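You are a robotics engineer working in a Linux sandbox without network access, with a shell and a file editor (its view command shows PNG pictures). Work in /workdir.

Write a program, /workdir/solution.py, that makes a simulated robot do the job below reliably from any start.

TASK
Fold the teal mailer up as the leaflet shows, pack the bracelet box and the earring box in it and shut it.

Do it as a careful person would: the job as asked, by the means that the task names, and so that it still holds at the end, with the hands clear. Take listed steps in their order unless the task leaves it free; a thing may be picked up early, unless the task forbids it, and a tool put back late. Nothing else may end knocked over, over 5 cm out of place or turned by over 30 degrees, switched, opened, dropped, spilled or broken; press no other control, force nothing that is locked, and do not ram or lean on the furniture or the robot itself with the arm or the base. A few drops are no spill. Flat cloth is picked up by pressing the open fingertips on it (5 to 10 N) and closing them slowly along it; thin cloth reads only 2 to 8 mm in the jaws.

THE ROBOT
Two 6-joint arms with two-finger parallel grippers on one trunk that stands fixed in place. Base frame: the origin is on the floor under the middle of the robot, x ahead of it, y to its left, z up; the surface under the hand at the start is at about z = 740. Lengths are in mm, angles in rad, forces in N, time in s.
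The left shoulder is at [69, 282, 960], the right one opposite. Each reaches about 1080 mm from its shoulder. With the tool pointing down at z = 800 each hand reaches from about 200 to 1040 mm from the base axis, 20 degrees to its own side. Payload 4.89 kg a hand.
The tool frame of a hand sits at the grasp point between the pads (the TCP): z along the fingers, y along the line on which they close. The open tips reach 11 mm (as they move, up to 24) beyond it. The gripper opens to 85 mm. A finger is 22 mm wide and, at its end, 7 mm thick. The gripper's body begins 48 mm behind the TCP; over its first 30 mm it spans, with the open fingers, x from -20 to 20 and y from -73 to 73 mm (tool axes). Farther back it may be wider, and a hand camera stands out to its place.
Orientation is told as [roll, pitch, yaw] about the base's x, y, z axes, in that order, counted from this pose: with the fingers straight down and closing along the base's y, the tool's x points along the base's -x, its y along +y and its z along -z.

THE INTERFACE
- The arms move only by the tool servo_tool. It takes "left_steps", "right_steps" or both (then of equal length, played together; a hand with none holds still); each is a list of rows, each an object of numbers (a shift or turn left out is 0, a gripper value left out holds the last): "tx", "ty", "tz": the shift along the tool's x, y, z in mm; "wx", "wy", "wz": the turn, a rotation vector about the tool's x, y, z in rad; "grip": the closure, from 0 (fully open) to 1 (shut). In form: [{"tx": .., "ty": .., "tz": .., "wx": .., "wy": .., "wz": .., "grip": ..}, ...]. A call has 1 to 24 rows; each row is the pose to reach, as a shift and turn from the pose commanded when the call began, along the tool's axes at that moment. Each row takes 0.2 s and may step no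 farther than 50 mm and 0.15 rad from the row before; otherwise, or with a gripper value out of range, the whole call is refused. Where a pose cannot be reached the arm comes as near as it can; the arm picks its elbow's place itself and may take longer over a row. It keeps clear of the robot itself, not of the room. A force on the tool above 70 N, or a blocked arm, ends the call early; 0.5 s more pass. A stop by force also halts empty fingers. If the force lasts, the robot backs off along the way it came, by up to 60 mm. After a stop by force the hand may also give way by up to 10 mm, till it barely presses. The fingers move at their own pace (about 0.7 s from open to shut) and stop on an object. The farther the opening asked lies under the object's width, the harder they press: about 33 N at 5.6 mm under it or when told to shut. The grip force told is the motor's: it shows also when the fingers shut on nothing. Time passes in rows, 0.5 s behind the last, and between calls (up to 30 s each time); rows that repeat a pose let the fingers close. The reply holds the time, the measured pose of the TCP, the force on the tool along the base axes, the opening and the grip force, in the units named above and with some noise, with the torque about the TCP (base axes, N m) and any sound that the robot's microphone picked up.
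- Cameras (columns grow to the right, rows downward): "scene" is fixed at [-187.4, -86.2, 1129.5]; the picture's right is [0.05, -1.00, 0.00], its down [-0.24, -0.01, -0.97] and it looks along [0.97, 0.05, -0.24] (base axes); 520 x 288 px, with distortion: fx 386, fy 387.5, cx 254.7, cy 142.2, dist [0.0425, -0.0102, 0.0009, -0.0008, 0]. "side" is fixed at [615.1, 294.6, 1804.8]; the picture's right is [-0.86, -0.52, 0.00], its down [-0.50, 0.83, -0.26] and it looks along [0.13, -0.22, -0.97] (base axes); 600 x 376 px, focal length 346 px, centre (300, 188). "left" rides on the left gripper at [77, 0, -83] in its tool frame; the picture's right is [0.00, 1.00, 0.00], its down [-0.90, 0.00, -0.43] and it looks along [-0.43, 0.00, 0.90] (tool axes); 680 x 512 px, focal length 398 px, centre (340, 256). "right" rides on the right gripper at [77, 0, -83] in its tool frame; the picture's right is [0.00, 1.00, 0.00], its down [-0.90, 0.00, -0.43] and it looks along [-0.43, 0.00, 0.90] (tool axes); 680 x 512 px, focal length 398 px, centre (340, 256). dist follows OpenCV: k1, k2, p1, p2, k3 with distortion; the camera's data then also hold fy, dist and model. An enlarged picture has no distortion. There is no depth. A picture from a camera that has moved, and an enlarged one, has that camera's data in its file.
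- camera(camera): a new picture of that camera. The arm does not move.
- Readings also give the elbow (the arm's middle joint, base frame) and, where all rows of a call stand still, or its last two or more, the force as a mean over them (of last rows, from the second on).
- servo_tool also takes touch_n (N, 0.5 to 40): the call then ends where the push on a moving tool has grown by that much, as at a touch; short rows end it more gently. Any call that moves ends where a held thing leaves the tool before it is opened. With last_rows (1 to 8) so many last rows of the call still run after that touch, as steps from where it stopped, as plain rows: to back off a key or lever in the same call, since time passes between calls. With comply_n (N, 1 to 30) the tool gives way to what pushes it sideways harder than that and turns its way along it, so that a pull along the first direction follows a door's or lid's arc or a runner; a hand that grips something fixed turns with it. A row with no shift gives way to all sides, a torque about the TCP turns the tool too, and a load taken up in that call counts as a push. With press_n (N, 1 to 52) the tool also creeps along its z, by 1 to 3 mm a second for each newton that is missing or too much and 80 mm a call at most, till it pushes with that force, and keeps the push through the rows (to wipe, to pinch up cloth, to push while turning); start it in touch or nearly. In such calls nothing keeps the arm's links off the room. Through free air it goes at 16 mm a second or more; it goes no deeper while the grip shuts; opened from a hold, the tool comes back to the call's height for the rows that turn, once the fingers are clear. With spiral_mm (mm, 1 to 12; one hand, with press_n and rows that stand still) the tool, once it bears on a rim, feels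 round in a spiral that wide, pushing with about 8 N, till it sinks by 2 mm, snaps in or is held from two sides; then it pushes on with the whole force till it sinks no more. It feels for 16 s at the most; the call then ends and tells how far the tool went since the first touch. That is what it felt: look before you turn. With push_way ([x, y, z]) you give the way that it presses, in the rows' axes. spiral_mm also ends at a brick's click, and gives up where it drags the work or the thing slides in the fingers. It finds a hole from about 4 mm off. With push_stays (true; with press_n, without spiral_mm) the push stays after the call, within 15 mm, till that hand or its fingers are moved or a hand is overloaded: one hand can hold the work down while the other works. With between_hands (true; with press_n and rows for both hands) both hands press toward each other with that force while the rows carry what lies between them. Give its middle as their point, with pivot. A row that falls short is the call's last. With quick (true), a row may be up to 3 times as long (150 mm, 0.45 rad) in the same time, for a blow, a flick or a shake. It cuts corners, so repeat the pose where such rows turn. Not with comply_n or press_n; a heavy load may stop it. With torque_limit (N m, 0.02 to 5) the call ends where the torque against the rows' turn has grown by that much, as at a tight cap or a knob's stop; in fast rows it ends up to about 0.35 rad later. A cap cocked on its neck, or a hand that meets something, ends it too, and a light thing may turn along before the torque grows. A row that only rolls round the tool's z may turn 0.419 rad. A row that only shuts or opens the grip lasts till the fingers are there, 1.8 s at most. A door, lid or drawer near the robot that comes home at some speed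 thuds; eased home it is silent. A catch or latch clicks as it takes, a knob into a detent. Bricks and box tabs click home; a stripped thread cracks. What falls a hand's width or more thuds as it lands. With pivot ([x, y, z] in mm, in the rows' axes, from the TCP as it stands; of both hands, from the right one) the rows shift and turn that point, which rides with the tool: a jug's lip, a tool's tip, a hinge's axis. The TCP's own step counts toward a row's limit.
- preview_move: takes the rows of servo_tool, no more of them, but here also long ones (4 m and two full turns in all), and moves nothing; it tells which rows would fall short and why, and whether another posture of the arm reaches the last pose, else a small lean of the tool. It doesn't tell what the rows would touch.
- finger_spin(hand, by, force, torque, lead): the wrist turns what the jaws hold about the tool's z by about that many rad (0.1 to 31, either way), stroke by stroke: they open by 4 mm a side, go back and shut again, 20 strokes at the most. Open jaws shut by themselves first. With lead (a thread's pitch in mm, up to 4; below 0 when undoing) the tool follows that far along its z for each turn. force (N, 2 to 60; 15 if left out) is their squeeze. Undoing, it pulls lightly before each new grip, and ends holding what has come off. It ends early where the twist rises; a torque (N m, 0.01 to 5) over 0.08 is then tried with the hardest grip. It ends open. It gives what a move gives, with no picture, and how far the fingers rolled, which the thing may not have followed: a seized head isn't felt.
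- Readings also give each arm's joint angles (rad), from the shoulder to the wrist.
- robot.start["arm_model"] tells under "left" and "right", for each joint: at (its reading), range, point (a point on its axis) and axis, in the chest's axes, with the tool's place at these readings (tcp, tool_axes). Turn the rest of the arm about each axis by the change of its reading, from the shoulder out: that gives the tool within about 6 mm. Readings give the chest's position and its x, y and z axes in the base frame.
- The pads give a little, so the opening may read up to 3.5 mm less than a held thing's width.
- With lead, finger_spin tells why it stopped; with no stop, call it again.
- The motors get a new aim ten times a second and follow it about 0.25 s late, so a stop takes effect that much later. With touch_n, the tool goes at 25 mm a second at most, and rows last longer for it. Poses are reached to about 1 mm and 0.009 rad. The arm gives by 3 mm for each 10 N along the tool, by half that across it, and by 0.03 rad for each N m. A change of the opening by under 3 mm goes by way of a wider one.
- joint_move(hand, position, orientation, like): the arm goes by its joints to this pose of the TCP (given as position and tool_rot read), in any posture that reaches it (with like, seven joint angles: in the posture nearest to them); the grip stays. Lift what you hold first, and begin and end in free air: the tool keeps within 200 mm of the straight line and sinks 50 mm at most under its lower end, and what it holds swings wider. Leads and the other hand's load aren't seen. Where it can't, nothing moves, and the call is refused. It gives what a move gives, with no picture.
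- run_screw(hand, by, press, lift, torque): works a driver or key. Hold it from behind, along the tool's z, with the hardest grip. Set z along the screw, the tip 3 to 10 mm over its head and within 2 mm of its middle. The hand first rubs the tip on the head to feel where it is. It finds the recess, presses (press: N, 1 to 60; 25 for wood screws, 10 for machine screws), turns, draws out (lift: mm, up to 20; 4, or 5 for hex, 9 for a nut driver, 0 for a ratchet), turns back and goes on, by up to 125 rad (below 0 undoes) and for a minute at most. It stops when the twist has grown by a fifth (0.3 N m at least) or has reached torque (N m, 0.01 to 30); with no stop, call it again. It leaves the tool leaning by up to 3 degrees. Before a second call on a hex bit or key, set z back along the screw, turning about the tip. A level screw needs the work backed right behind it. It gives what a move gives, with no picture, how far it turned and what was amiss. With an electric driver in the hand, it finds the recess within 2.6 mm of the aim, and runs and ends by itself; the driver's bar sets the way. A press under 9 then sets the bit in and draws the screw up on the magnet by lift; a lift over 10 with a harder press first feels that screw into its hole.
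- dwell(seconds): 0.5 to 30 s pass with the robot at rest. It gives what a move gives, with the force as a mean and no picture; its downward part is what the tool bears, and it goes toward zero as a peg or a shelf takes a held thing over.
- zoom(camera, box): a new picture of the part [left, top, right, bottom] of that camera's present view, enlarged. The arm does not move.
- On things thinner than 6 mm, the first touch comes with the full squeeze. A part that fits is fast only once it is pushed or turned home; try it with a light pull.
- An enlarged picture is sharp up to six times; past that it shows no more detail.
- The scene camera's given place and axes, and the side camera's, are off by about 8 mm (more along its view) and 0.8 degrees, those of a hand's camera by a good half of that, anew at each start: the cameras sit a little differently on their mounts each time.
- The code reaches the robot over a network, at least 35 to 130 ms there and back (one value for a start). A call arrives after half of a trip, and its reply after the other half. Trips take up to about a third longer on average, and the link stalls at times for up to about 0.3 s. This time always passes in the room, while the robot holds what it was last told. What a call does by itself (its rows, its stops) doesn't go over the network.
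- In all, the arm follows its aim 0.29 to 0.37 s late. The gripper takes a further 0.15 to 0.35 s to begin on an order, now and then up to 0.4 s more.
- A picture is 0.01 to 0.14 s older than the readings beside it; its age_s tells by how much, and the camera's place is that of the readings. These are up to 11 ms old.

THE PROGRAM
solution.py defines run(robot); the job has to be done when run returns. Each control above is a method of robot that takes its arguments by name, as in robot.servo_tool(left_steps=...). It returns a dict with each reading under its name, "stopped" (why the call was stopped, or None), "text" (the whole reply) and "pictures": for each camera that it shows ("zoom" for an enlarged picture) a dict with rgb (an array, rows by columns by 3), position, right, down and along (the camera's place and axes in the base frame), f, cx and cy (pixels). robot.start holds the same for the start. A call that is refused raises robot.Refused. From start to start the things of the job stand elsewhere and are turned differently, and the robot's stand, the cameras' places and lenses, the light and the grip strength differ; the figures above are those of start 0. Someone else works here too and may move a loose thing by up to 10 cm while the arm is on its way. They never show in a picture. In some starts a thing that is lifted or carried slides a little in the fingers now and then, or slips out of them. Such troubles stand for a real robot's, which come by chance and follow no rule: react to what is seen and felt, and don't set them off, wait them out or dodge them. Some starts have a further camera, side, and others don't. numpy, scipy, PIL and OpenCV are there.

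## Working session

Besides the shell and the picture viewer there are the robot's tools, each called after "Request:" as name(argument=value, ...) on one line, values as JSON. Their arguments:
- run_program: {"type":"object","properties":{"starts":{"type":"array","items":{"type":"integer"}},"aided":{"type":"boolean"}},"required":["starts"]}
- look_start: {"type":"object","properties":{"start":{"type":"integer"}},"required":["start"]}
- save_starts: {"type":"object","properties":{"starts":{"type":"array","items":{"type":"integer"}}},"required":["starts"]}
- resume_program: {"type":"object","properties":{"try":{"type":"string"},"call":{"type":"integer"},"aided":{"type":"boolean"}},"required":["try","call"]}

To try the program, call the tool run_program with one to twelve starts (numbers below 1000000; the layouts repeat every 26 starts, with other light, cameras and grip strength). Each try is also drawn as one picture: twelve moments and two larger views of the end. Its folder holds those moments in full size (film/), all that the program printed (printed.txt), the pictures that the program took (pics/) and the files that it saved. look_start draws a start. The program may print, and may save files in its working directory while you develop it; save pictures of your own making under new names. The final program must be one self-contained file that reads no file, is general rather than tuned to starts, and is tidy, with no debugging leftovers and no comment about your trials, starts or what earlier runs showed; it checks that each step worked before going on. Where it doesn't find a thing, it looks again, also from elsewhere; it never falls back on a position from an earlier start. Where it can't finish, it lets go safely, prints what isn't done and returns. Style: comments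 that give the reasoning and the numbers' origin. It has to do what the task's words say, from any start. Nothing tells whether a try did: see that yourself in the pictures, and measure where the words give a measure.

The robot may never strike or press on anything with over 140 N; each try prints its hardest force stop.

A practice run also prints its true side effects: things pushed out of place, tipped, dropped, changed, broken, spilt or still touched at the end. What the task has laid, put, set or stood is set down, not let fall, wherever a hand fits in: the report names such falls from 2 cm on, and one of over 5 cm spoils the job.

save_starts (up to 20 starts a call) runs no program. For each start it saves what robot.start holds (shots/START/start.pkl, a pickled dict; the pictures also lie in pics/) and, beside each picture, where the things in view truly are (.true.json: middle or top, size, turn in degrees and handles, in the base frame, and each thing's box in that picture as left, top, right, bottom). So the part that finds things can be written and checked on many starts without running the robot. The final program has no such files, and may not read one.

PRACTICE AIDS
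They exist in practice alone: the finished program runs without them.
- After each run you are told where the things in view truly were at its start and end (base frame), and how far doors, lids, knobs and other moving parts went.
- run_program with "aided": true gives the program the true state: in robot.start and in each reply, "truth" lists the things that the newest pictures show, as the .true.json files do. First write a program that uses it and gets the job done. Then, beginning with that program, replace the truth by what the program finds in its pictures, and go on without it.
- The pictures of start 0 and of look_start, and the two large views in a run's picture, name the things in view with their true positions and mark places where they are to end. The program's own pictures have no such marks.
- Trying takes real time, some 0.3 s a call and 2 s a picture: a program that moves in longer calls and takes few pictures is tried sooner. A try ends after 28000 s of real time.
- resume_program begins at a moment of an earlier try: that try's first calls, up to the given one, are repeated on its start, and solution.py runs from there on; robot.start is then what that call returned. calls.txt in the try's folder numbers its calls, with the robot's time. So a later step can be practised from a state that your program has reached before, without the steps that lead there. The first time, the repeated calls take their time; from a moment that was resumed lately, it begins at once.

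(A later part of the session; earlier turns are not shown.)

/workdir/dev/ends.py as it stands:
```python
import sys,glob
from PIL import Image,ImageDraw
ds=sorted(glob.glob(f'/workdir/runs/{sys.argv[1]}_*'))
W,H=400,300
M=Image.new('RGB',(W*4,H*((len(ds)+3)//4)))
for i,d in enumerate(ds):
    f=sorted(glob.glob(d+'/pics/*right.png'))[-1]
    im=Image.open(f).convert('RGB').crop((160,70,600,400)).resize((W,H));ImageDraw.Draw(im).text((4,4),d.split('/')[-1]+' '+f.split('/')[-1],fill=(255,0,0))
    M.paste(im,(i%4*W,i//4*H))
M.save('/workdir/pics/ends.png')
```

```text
truly, at the start (base frame, mm): teal mailer middle [665.0, -118.0, 741.0], turned -116.0 degrees; bracelet box middle [1050.0, 53.0, 753.0], turned -64.0 degrees; teal mailer inside top [669.0, -120.0, 743.0], turned -116.0 degrees; earring box middle [1002.0, 152.0, 753.0], turned -154.0 degrees; teal mailer right wall top middle [593.0, -267.0, 741.0], turned to 0.0 degrees (shut 90.0, open 0.0); teal mailer right inner wall middle [578.0, -297.0, 741.0], turned to 0.0 degrees (shut 90.0, open 0.0); teal mailer right outer wall middle [609.0, -235.0, 741.0], turned to 0.0 degrees (shut 90.0, open 0.0); teal mailer right front ear middle [529.0, -188.0, 741.0], turned to -0.0 degrees (shut 90.0, open 0.0); teal mailer right back ear middle [694.0, -268.0, 741.0], turned to 0.0 degrees (shut 90.0, open 0.0); teal mailer left front ear middle [636.0, 32.0, 741.0], turned to -0.0 degrees (shut 90.0, open 0.0); teal mailer front wall middle [582.0, -78.0, 741.0], turned to 0.0 degrees (shut 90.0, open 0.0); teal mailer back wall middle [749.0, -159.0, 741.0], turned to -0.0 degrees (shut 90.0, open 0.0); teal mailer right lid wing middle [784.0, -298.0, 741.0], turned to 0.0 degrees (shut 90.0, open 0.0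); teal mailer left inner wall middle [752.0, 61.0, 741.0], turned to 0.0 degrees (shut 90.0, open 0.0); teal mailer left wall top middle [737.0, 30.0, 741.0], turned to 0.0 degrees (shut 90.0, open 0.0); teal mailer left outer wall middle [722.0, -1.0, 741.0], turned to 0.0 degrees (shut 90.0, open 0.0)
truly, at the end (base frame, mm): teal mailer middle [601.0, -98.0, 741.0], turned -93.0 degrees; bracelet box middle [634.0, -97.0, 752.0], turned -93.0 degrees; teal mailer inside top [605.0, -98.0, 743.0], turned -93.0 degrees; earring box middle [582.0, -84.0, 752.0], turned -93.0 degrees; teal mailer right wall top middle [595.0, -193.0, 804.0], turned to 92.5 degrees (shut 90.0, open 0.0); teal mailer left wall top middle [606.0, -3.0, 804.0], turned to 93.0 degrees (shut 90.0, open 0.0); teal mailer right front ear middle [559.0, -191.0, 773.0], turned to 89.5 degrees (shut 90.0, open 0.0); teal mailer left front ear middle [570.0, -1.0, 773.0], turned to 89.5 degrees (shut 90.0, open 0.0); teal mailer right lid wing middle [598.0, -182.0, 779.0], turned to 98.2 degrees (shut 90.0, open 0.0); teal mailer right outer wall middle [595.0, -197.0, 773.0], turned to 89.6 degrees (shut 90.0, open 0.0); teal mailer left lid wing middle [608.0, -15.0, 779.0], turned to 97.4 degrees (shut 90.0, open 0.0); teal mailer right inner wall middle [595.0, -189.0, 773.0], turned to 86.8 degrees (shut 90.0, open 0.0); teal mailer left outer wall middle [606.0, 0.0, 773.0], turned to 89.6 degrees (shut 90.0, open 0.0); teal mailer left inner wall middle [606.0, -7.0, 773.0], turned to 86.3 degrees (shut 90.0, open 0.0); teal mailer right back ear middle [629.0, -195.0, 772.0], turned to 89.5 degrees (shut 90.0, open 0.0); teal mailer left back ear middle [640.0, -5.0, 772.0], turned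 to 89.5 degrees (shut 90.0, open 0.0)
truly, parts that move: teal mailer right wall top turns from 90 (shut) to 0 (open) degrees: 0 at the start, -0.1 to 97.9 on the way, 92.5 at the end; teal mailer right inner wall turns from 90 (shut) to 0 (open) degrees: 0 at the start, -0.1 to 108.9 on the way, 86.8 at the end; teal mailer right outer wall turns from 90 (shut) to 0 (open) degrees: 0 at the start, -0.1 to 90.4 on the way, 89.6 at the end; teal mailer right front ear turns from 90 (shut) to 0 (open) degrees: -0 at the start, -38 to 159.4 on the way, 89.5 at the end; teal mailer right back ear turns from 90 (shut) to 0 (open) degrees: 0 at the start, -61.4 to 156.5 on the way, 89.5 at the end; teal mailer left front ear turns from 90 (shut) to 0 (open) degrees: -0 at the start, -38 to 160.9 on the way, 89.5 at the end; teal mailer front wall turns from 90 (shut) to 0 (open) degrees: 0 at the start, 0 to 149.5 on the way, 86.6 at the end; teal mailer back wall turns from 90 (shut) to 0 (open) degrees: -0 at the start, -0.1 to 157.6 on the way, 88.2 at the end
The mailer is folded, packed and shut.

start 125: the program ran to its end; ended at 488 s after 244 calls; force stops 1, the hardest at 70 N; side effects: none; picture: runs/039_start125/film.png
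truly, at the start (base frame, mm): teal mailer middle [658.0, -75.0, 741.0], turned 133.0 degrees; bracelet box middle [895.0, 271.0, 753.0], turned 114.0 degrees; teal mailer inside top [655.0, -77.0, 743.0], turned 133.0 degrees; earring box middle [939.0, 170.0, 753.0], turned 24.0 degrees; teal mailer left back ear middle [674.0, -227.0, 741.0], turned to 0.0 degrees (shut 90.0, open 0.0); teal mailer left lid wing middle [598.0, -282.0, 741.0], turned to 0.0 degrees (shut 90.0, open 0.0); teal mailer back wall middle [590.0, -138.0, 741.0], turned to -0.0 degrees (shut 90.0, open 0.0); teal mailer lid middle [523.0, -201.0, 741.0], turned to 0.0 degrees (shut 90.0, open 0.0); teal mailer left outer wall middle [747.0, -170.0, 741.0], turned to 0.0 degrees (shut 90.0, open 0.0); teal mailer left wall top middle [770.0, -195.0, 741.0], turned to 0.0 degrees (shut 90.0, open 0.0); teal mailer tuck flap middle [459.0, -261.0, 741.0], turned to -0.0 degrees (shut 90.0, open 0.0); teal mailer left inner wall middle [794.0, -220.0, 741.0], turned to 0.0 degrees (shut 90.0, open 0.0); teal mailer right front ear middle [641.0, 77.0, 741.0], turned to -0.0 degrees (shut 90.0, open 0.0); teal mailer right lid wing middle [447.0, -121.0, 741.0], turned to 0.0 degrees (shut 90.0, open 0.0); teal mailer right back ear middle [507.0, -48.0, 741.0], turned to 0.0 degrees (shut 90.0, open 0.0); teal mailer left front ear middle [808.0, -101.0, 741.0], turned to -0.0 degrees (shut 90.0, open 0.0)
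truly, at the end (base frame, mm): teal mailer middle [555.0, -105.0, 741.0], turned -90.0 degrees; bracelet box middle [590.0, -101.0, 752.0], turned 90.0 degrees; teal mailer inside top [559.0, -105.0, 743.0], turned -90.0 degrees; earring box middle [538.0, -93.0, 752.0], turned -180.0 degrees; teal mailer right wall top middle [555.0, -200.0, 804.0], turned to 92.7 degrees (shut 90.0, open 0.0); teal mailer left wall top middle [555.0, -10.0, 804.0], turned to 93.9 degrees (shut 90.0, open 0.0); teal mailer right front ear middle [519.0, -200.0, 774.0], turned to 89.5 degrees (shut 90.0, open 0.0); teal mailer left front ear middle [518.0, -10.0, 774.0], turned to 89.5 degrees (shut 90.0, open 0.0); teal mailer right lid wing middle [559.0, -188.0, 779.0], turned to 98.6 degrees (shut 90.0, open 0.0); teal mailer right outer wall middle [555.0, -203.0, 773.0], turned to 89.5 degrees (shut 90.0, open 0.0); teal mailer left lid wing middle [559.0, -21.0, 779.0], turned to 98.5 degrees (shut 90.0, open 0.0); teal mailer left outer wall middle [555.0, -6.0, 773.0], turned to 89.6 degrees (shut 90.0, open 0.0); teal mailer right inner wall middle [555.0, -196.0, 773.0], turned to 86.7 degrees (shut 90.0, open 0.0); teal mailer left inner wall middle [555.0, -13.0, 773.0], turned to 85.5 degrees (shut 90.0, open 0.0); teal mailer right back ear middle [590.0, -200.0, 773.0], turned to 89.5 degrees (shut 90.0, open 0.0); teal mailer left back ear middle [590.0, -10.0, 773.0], turned to 89.5 degrees (shut 90.0, open 0.0)
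truly, parts that move: teal mailer left back ear turns from 90 (shut) to 0 (open) degrees: 0 at the start, -39 to 159.4 on the way, 89.5 at the end; teal mailer left lid wing turns from 90 (shut) to 0 (open) degrees: 0 at the start, 0 to 172 on the way, 98.5 at the end; teal mailer back wall turns from 90 (shut) to 0 (open) degrees: -0 at the start, -0.1 to 151.2 on the way, 87.6 at the end; teal mailer lid turns from 90 (shut) to 0 (open) degrees: 0 at the start, -38.3 to 94.3 on the way, 94.3 at the end; teal mailer left outer wall turns from 90 (shut) to 0 (open) degrees: 0 at the start, -0.7 to 90.5 on the way, 89.6 at the end; teal mailer left wall top turns from 90 (shut) to 0 (open) degrees: 0 at the start, 0 to 97.8 on the way, 93.9 at the end; teal mailer tuck flap turns from 90 (shut) to 0 (open) degrees: -0 at the start, -50.3 to 105 on the way, 84.9 at the end; teal mailer left inner wall turns from 90 (shut) to 0 (open) degrees: 0 at the start, 0 to 108.4 on the way, 85.5 at the end
The mailer is folded, packed and shut.

start 126: the program ran to its end; ended at 460 s after 234 calls; force stops 1, the hardest at 70 N; side effects: none; picture: runs/039_start126/film.png
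truly, at the start (base frame, mm): teal mailer middle [449.0, 276.0, 741.0], turned -133.0 degrees; bracelet box middle [484.0, 600.0, 753.0], turned -125.0 degrees; teal mailer inside top [452.0, 274.0, 743.0], turned -133.0 degrees; earring box middle [547.0, 690.0, 753.0], turned 145.0 degrees; teal mailer left front ear middle [465.0, 428.0, 741.0], turned to -0.0 degrees (shut 90.0, open 0.0); teal mailer front wall middle [381.0, 339.0, 741.0], turned to 0.0 degrees (shut 90.0, open 0.0); teal mailer left outer wall middle [538.0, 372.0, 741.0], turned to 0.0 degrees (shut 90.0, open 0.0); teal mailer left wall top middle [561.0, 398.0, 741.0], turned to 0.0 degrees (shut 90.0, open 0.0); wooden order tray middle [507.0, 633.0, 744.0], turned 145.0 degrees; teal mailer left inner wall middle [584.0, 423.0, 741.0], turned to 0.0 degrees (shut 90.0, open 0.0); teal mailer right lid wing middle [511.0, 69.0, 741.0], turned to 0.0 degrees (shut 90.0, open 0.0); teal mailer right back ear middle [434.0, 124.0, 741.0], turned to 0.0 degrees (shut 90.0, open 0.0); teal mailer left back ear middle [600.0, 304.0, 741.0], turned to 0.0 degrees (shut 90.0, open 0.0); teal mailer right front ear middle [299.0, 248.0, 741.0], turned to -0.0 degrees (shut 90.0, open 0.0); teal mailer lid middle [585.0, 151.0, 741.0], turned to 0.0 degrees (shut 90.0, open 0.0); teal mailer back wall middle [518.0, 213.0, 741.0], turned to -0.0 degrees (shut 90.0, open 0.0)
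truly, at the end (base frame, mm): teal mailer middle [442.0, 194.0, 741.0], turned -97.0 degrees; bracelet box middle [479.0, 192.0, 752.0], turned -97.0 degrees; teal mailer inside top [446.0, 193.0, 743.0], turned -97.0 degrees; earring box middle [425.0, 206.0, 752.0], turned 173.0 degrees; teal mailer left wall top middle [454.0, 288.0, 804.0], turned to 93.8 degrees (shut 90.0, open 0.0); teal mailer right wall top middle [430.0, 99.0, 805.0], turned to 89.5 degrees (shut 90.0, open 0.0); teal mailer left front ear middle [420.0, 292.0, 772.0], turned to 89.5 degrees (shut 90.0, open 0.0); teal mailer right front ear middle [396.0, 104.0, 772.0], turned to 89.5 degrees (shut 90.0, open 0.0); teal mailer left outer wall middle [454.0, 291.0, 773.0], turned to 89.6 degrees (shut 90.0, open 0.0); teal mailer left lid wing middle [457.0, 276.0, 779.0], turned to 98.6 degrees (shut 90.0, open 0.0); teal mailer right lid wing middle [437.0, 110.0, 779.0], turned to 98.2 degrees (shut 90.0, open 0.0); teal mailer right outer wall middle [430.0, 96.0, 773.0], turned to 89.5 degrees (shut 90.0, open 0.0); teal mailer left inner wall middle [454.0, 284.0, 773.0], turned to 85.5 degrees (shut 90.0, open 0.0); teal mailer right inner wall middle [431.0, 103.0, 774.0], turned to 89.8 degrees (shut 90.0, open 0.0); teal mailer left back ear middle [489.0, 284.0, 773.0], turned to 89.5 degrees (shut 90.0, open 0.0); teal mailer right back ear middle [466.0, 95.0, 773.0], turned to 89.5 degrees (shut 90.0, open 0.0)
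truly, parts that move: teal mailer left front ear turns from 90 (shut) to 0 (open) degrees: -0 at the start, -49.9 to 160.4 on the way, 89.5 at the end; teal mailer front wall turns from 90 (shut) to 0 (open) degrees: 0 at the start, 0 to 152.5 on the way, 88.7 at the end; teal mailer left outer wall turns from 90 (shut) to 0 (open) degrees: 0 at the start, -0.6 to 90.4 on the way, 89.6 at the end; teal mailer left wall top turns from 90 (shut) to 0 (open) degrees: 0 at the start, 0 to 97.8 on the way, 93.8 at the end; teal mailer left inner wall turns from 90 (shut) to 0 (open) degrees: 0 at the start, 0 to 108.5 on the way, 85.5 at the end; teal mailer right lid wing turns from 90 (shut) to 0 (open) degrees: 0 at the start, -0.1 to 172 on the way, 98.2 at the end; teal mailer right back ear turns from 90 (shut) to 0 (open) degrees: 0 at the start, -33.4 to 157.1 on the way, 89.5 at the end; teal mailer left back ear turns from 90 (shut) to 0 (open) degrees: 0 at the start, -33.4 to 158.1 on the way, 89.5 at the end
The mailer is folded, packed and shut.

start 127: the program ran to its end; ended at 545 s after 274 calls; force stops 1, the hardest at 70 N; side effects: none; picture: runs/039_start127/film.png
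truly, at the start (base frame, mm): teal mailer middle [716.0, -98.0, 741.0], turned -113.0 degrees; bracelet box middle [944.0, 116.0, 753.0], turned 164.0 degrees; teal mailer inside top [720.0, -99.0, 743.0], turned -113.0 degrees; earring box middle [1050.0, 85.0, 753.0], turned 74.0 degrees; teal mailer left front ear middle [680.0, 51.0, 741.0], turned to -0.0 degrees (shut 90.0, open 0.0); teal mailer right front ear middle [584.0, -175.0, 741.0], turned to -0.0 degrees (shut 90.0, open 0.0); teal mailer right inner wall middle [639.0, -281.0, 741.0], turned to 0.0 degrees (shut 90.0, open 0.0); teal mailer right wall top middle [652.0, -250.0, 741.0], turned to 0.0 degrees (shut 90.0, open 0.0); teal mailer right outer wall middle [666.0, -218.0, 741.0], turned to 0.0 degrees (shut 90.0, open 0.0); teal mailer left inner wall middle [794.0, 86.0, 741.0], turned to 0.0 degrees (shut 90.0, open 0.0); teal mailer left wall top middle [781.0, 54.0, 741.0], turned to 0.0 degrees (shut 90.0, open 0.0); teal mailer left outer wall middle [767.0, 22.0, 741.0], turned to 0.0 degrees (shut 90.0, open 0.0); teal mailer front wall middle [631.0, -62.0, 741.0], turned to 0.0 degrees (shut 90.0, open 0.0); teal mailer right back ear middle [753.0, -246.0, 741.0], turned to 0.0 degrees (shut 90.0, open 0.0); teal mailer back wall middle [802.0, -134.0, 741.0], turned to -0.0 degrees (shut 90.0, open 0.0); teal mailer right lid wing middle [844.0, -272.0, 741.0], turned to 0.0 degrees (shut 90.0, open 0.0)
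truly, at the end (base frame, mm): teal mailer middle [620.0, -64.0, 741.0], turned -102.0 degrees; bracelet box middle [656.0, -67.0, 752.0], turned 78.0 degrees; teal mailer inside top [624.0, -65.0, 743.0], turned -102.0 degrees; earring box middle [603.0, -49.0, 752.0], turned 168.0 degrees; teal mailer right wall top middle [600.0, -157.0, 804.0], turned to 92.2 degrees (shut 90.0, open 0.0); teal mailer left wall top middle [640.0, 29.0, 804.0], turned to 92.8 degrees (shut 90.0, open 0.0); teal mailer right front ear middle [564.0, -150.0, 774.0], turned to 89.5 degrees (shut 90.0, open 0.0); teal mailer left front ear middle [604.0, 36.0, 774.0], turned to 89.6 degrees (shut 90.0, open 0.0); teal mailer right lid wing middle [604.0, -146.0, 779.0], turned to 98.5 degrees (shut 90.0, open 0.0); teal mailer left lid wing middle [638.0, 17.0, 779.0], turned to 98.6 degrees (shut 90.0, open 0.0); teal mailer right outer wall middle [600.0, -161.0, 773.0], turned to 89.6 degrees (shut 90.0, open 0.0); teal mailer left outer wall middle [641.0, 32.0, 773.0], turned to 89.6 degrees (shut 90.0, open 0.0); teal mailer right inner wall middle [601.0, -154.0, 773.0], turned to 87.2 degrees (shut 90.0, open 0.0); teal mailer left inner wall middle [639.0, 25.0, 773.0], turned to 86.5 degrees (shut 90.0, open 0.0); teal mailer right back ear middle [633.0, -164.0, 771.0], turned to 89.5 degrees (shut 90.0, open 0.0); teal mailer left back ear middle [673.0, 22.0, 771.0], turned to 89.5 degrees (shut 90.0, open 0.0)
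truly, parts that move: teal mailer left front ear turns from 90 (shut) to 0 (open) degrees: -0 at the start, -39.7 to 159.6 on the way, 89.6 at the end; teal mailer right front ear turns from 90 (shut) to 0 (open) degrees: -0 at the start, -39.7 to 159.5 on the way, 89.5 at the end; teal mailer right inner wall turns from 90 (shut) to 0 (open) degrees: 0 at the start, 0 to 108.9 on the way, 87.2 at the end; teal mailer right wall top turns from 90 (shut) to 0 (open) degrees: 0 at the start, -0.1 to 96.7 on the way, 92.2 at the end; teal mailer right outer wall turns from 90 (shut) to 0 (open) degrees: 0 at the start, -0.1 to 90.4 on the way, 89.6 at the end; teal mailer left inner wall turns from 90 (shut) to 0 (open) degrees: 0 at the start, 0 to 109.2 on the way, 86.5 at the end; teal mailer left wall top turns from 90 (shut) to 0 (open) degrees: 0 at the start, 0 to 97.9 on the way, 92.8 at the end; teal mailer left outer wall turns from 90 (shut) to 0 (open) degrees: 0 at the start, -0.2 to 90.4 on the way, 89.6 at the end
The mailer is folded, packed and shut.
```

```bash
cd /workdir; python dev/ends.py 039; python -c "
from PIL import Image
im=Image.open('pics/ends.png');im.resize((1280,720)).save('pics/ends.png')"; cat runs/039_*/printed.txt | sort | uniq -c; md5sum solution.py runs/039_start116/solution.py
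```

```text
     12 The mailer is folded, packed and shut.
e9d0d3afa36e8f8eabf775a7e2ee1697  solution.py
e9d0d3afa36e8f8eabf775a7e2ee1697  runs/039_start116/solution.py
```

View /workdir/pics/ends.png

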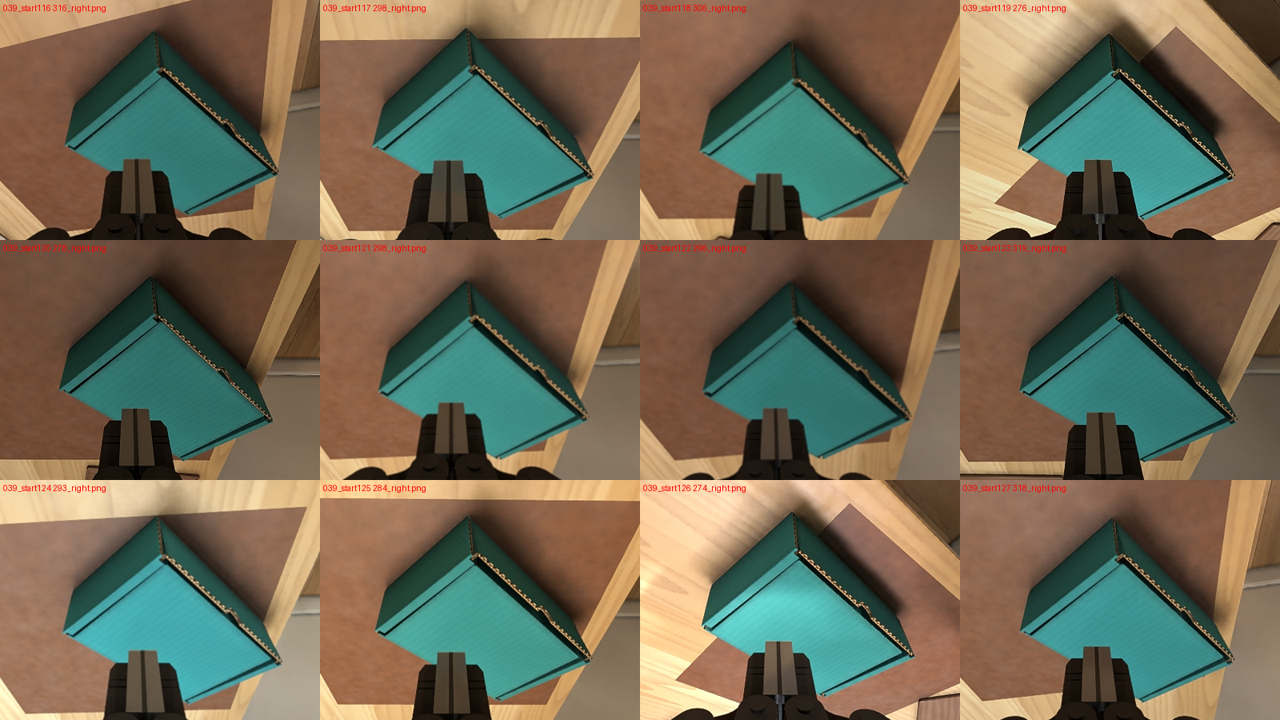

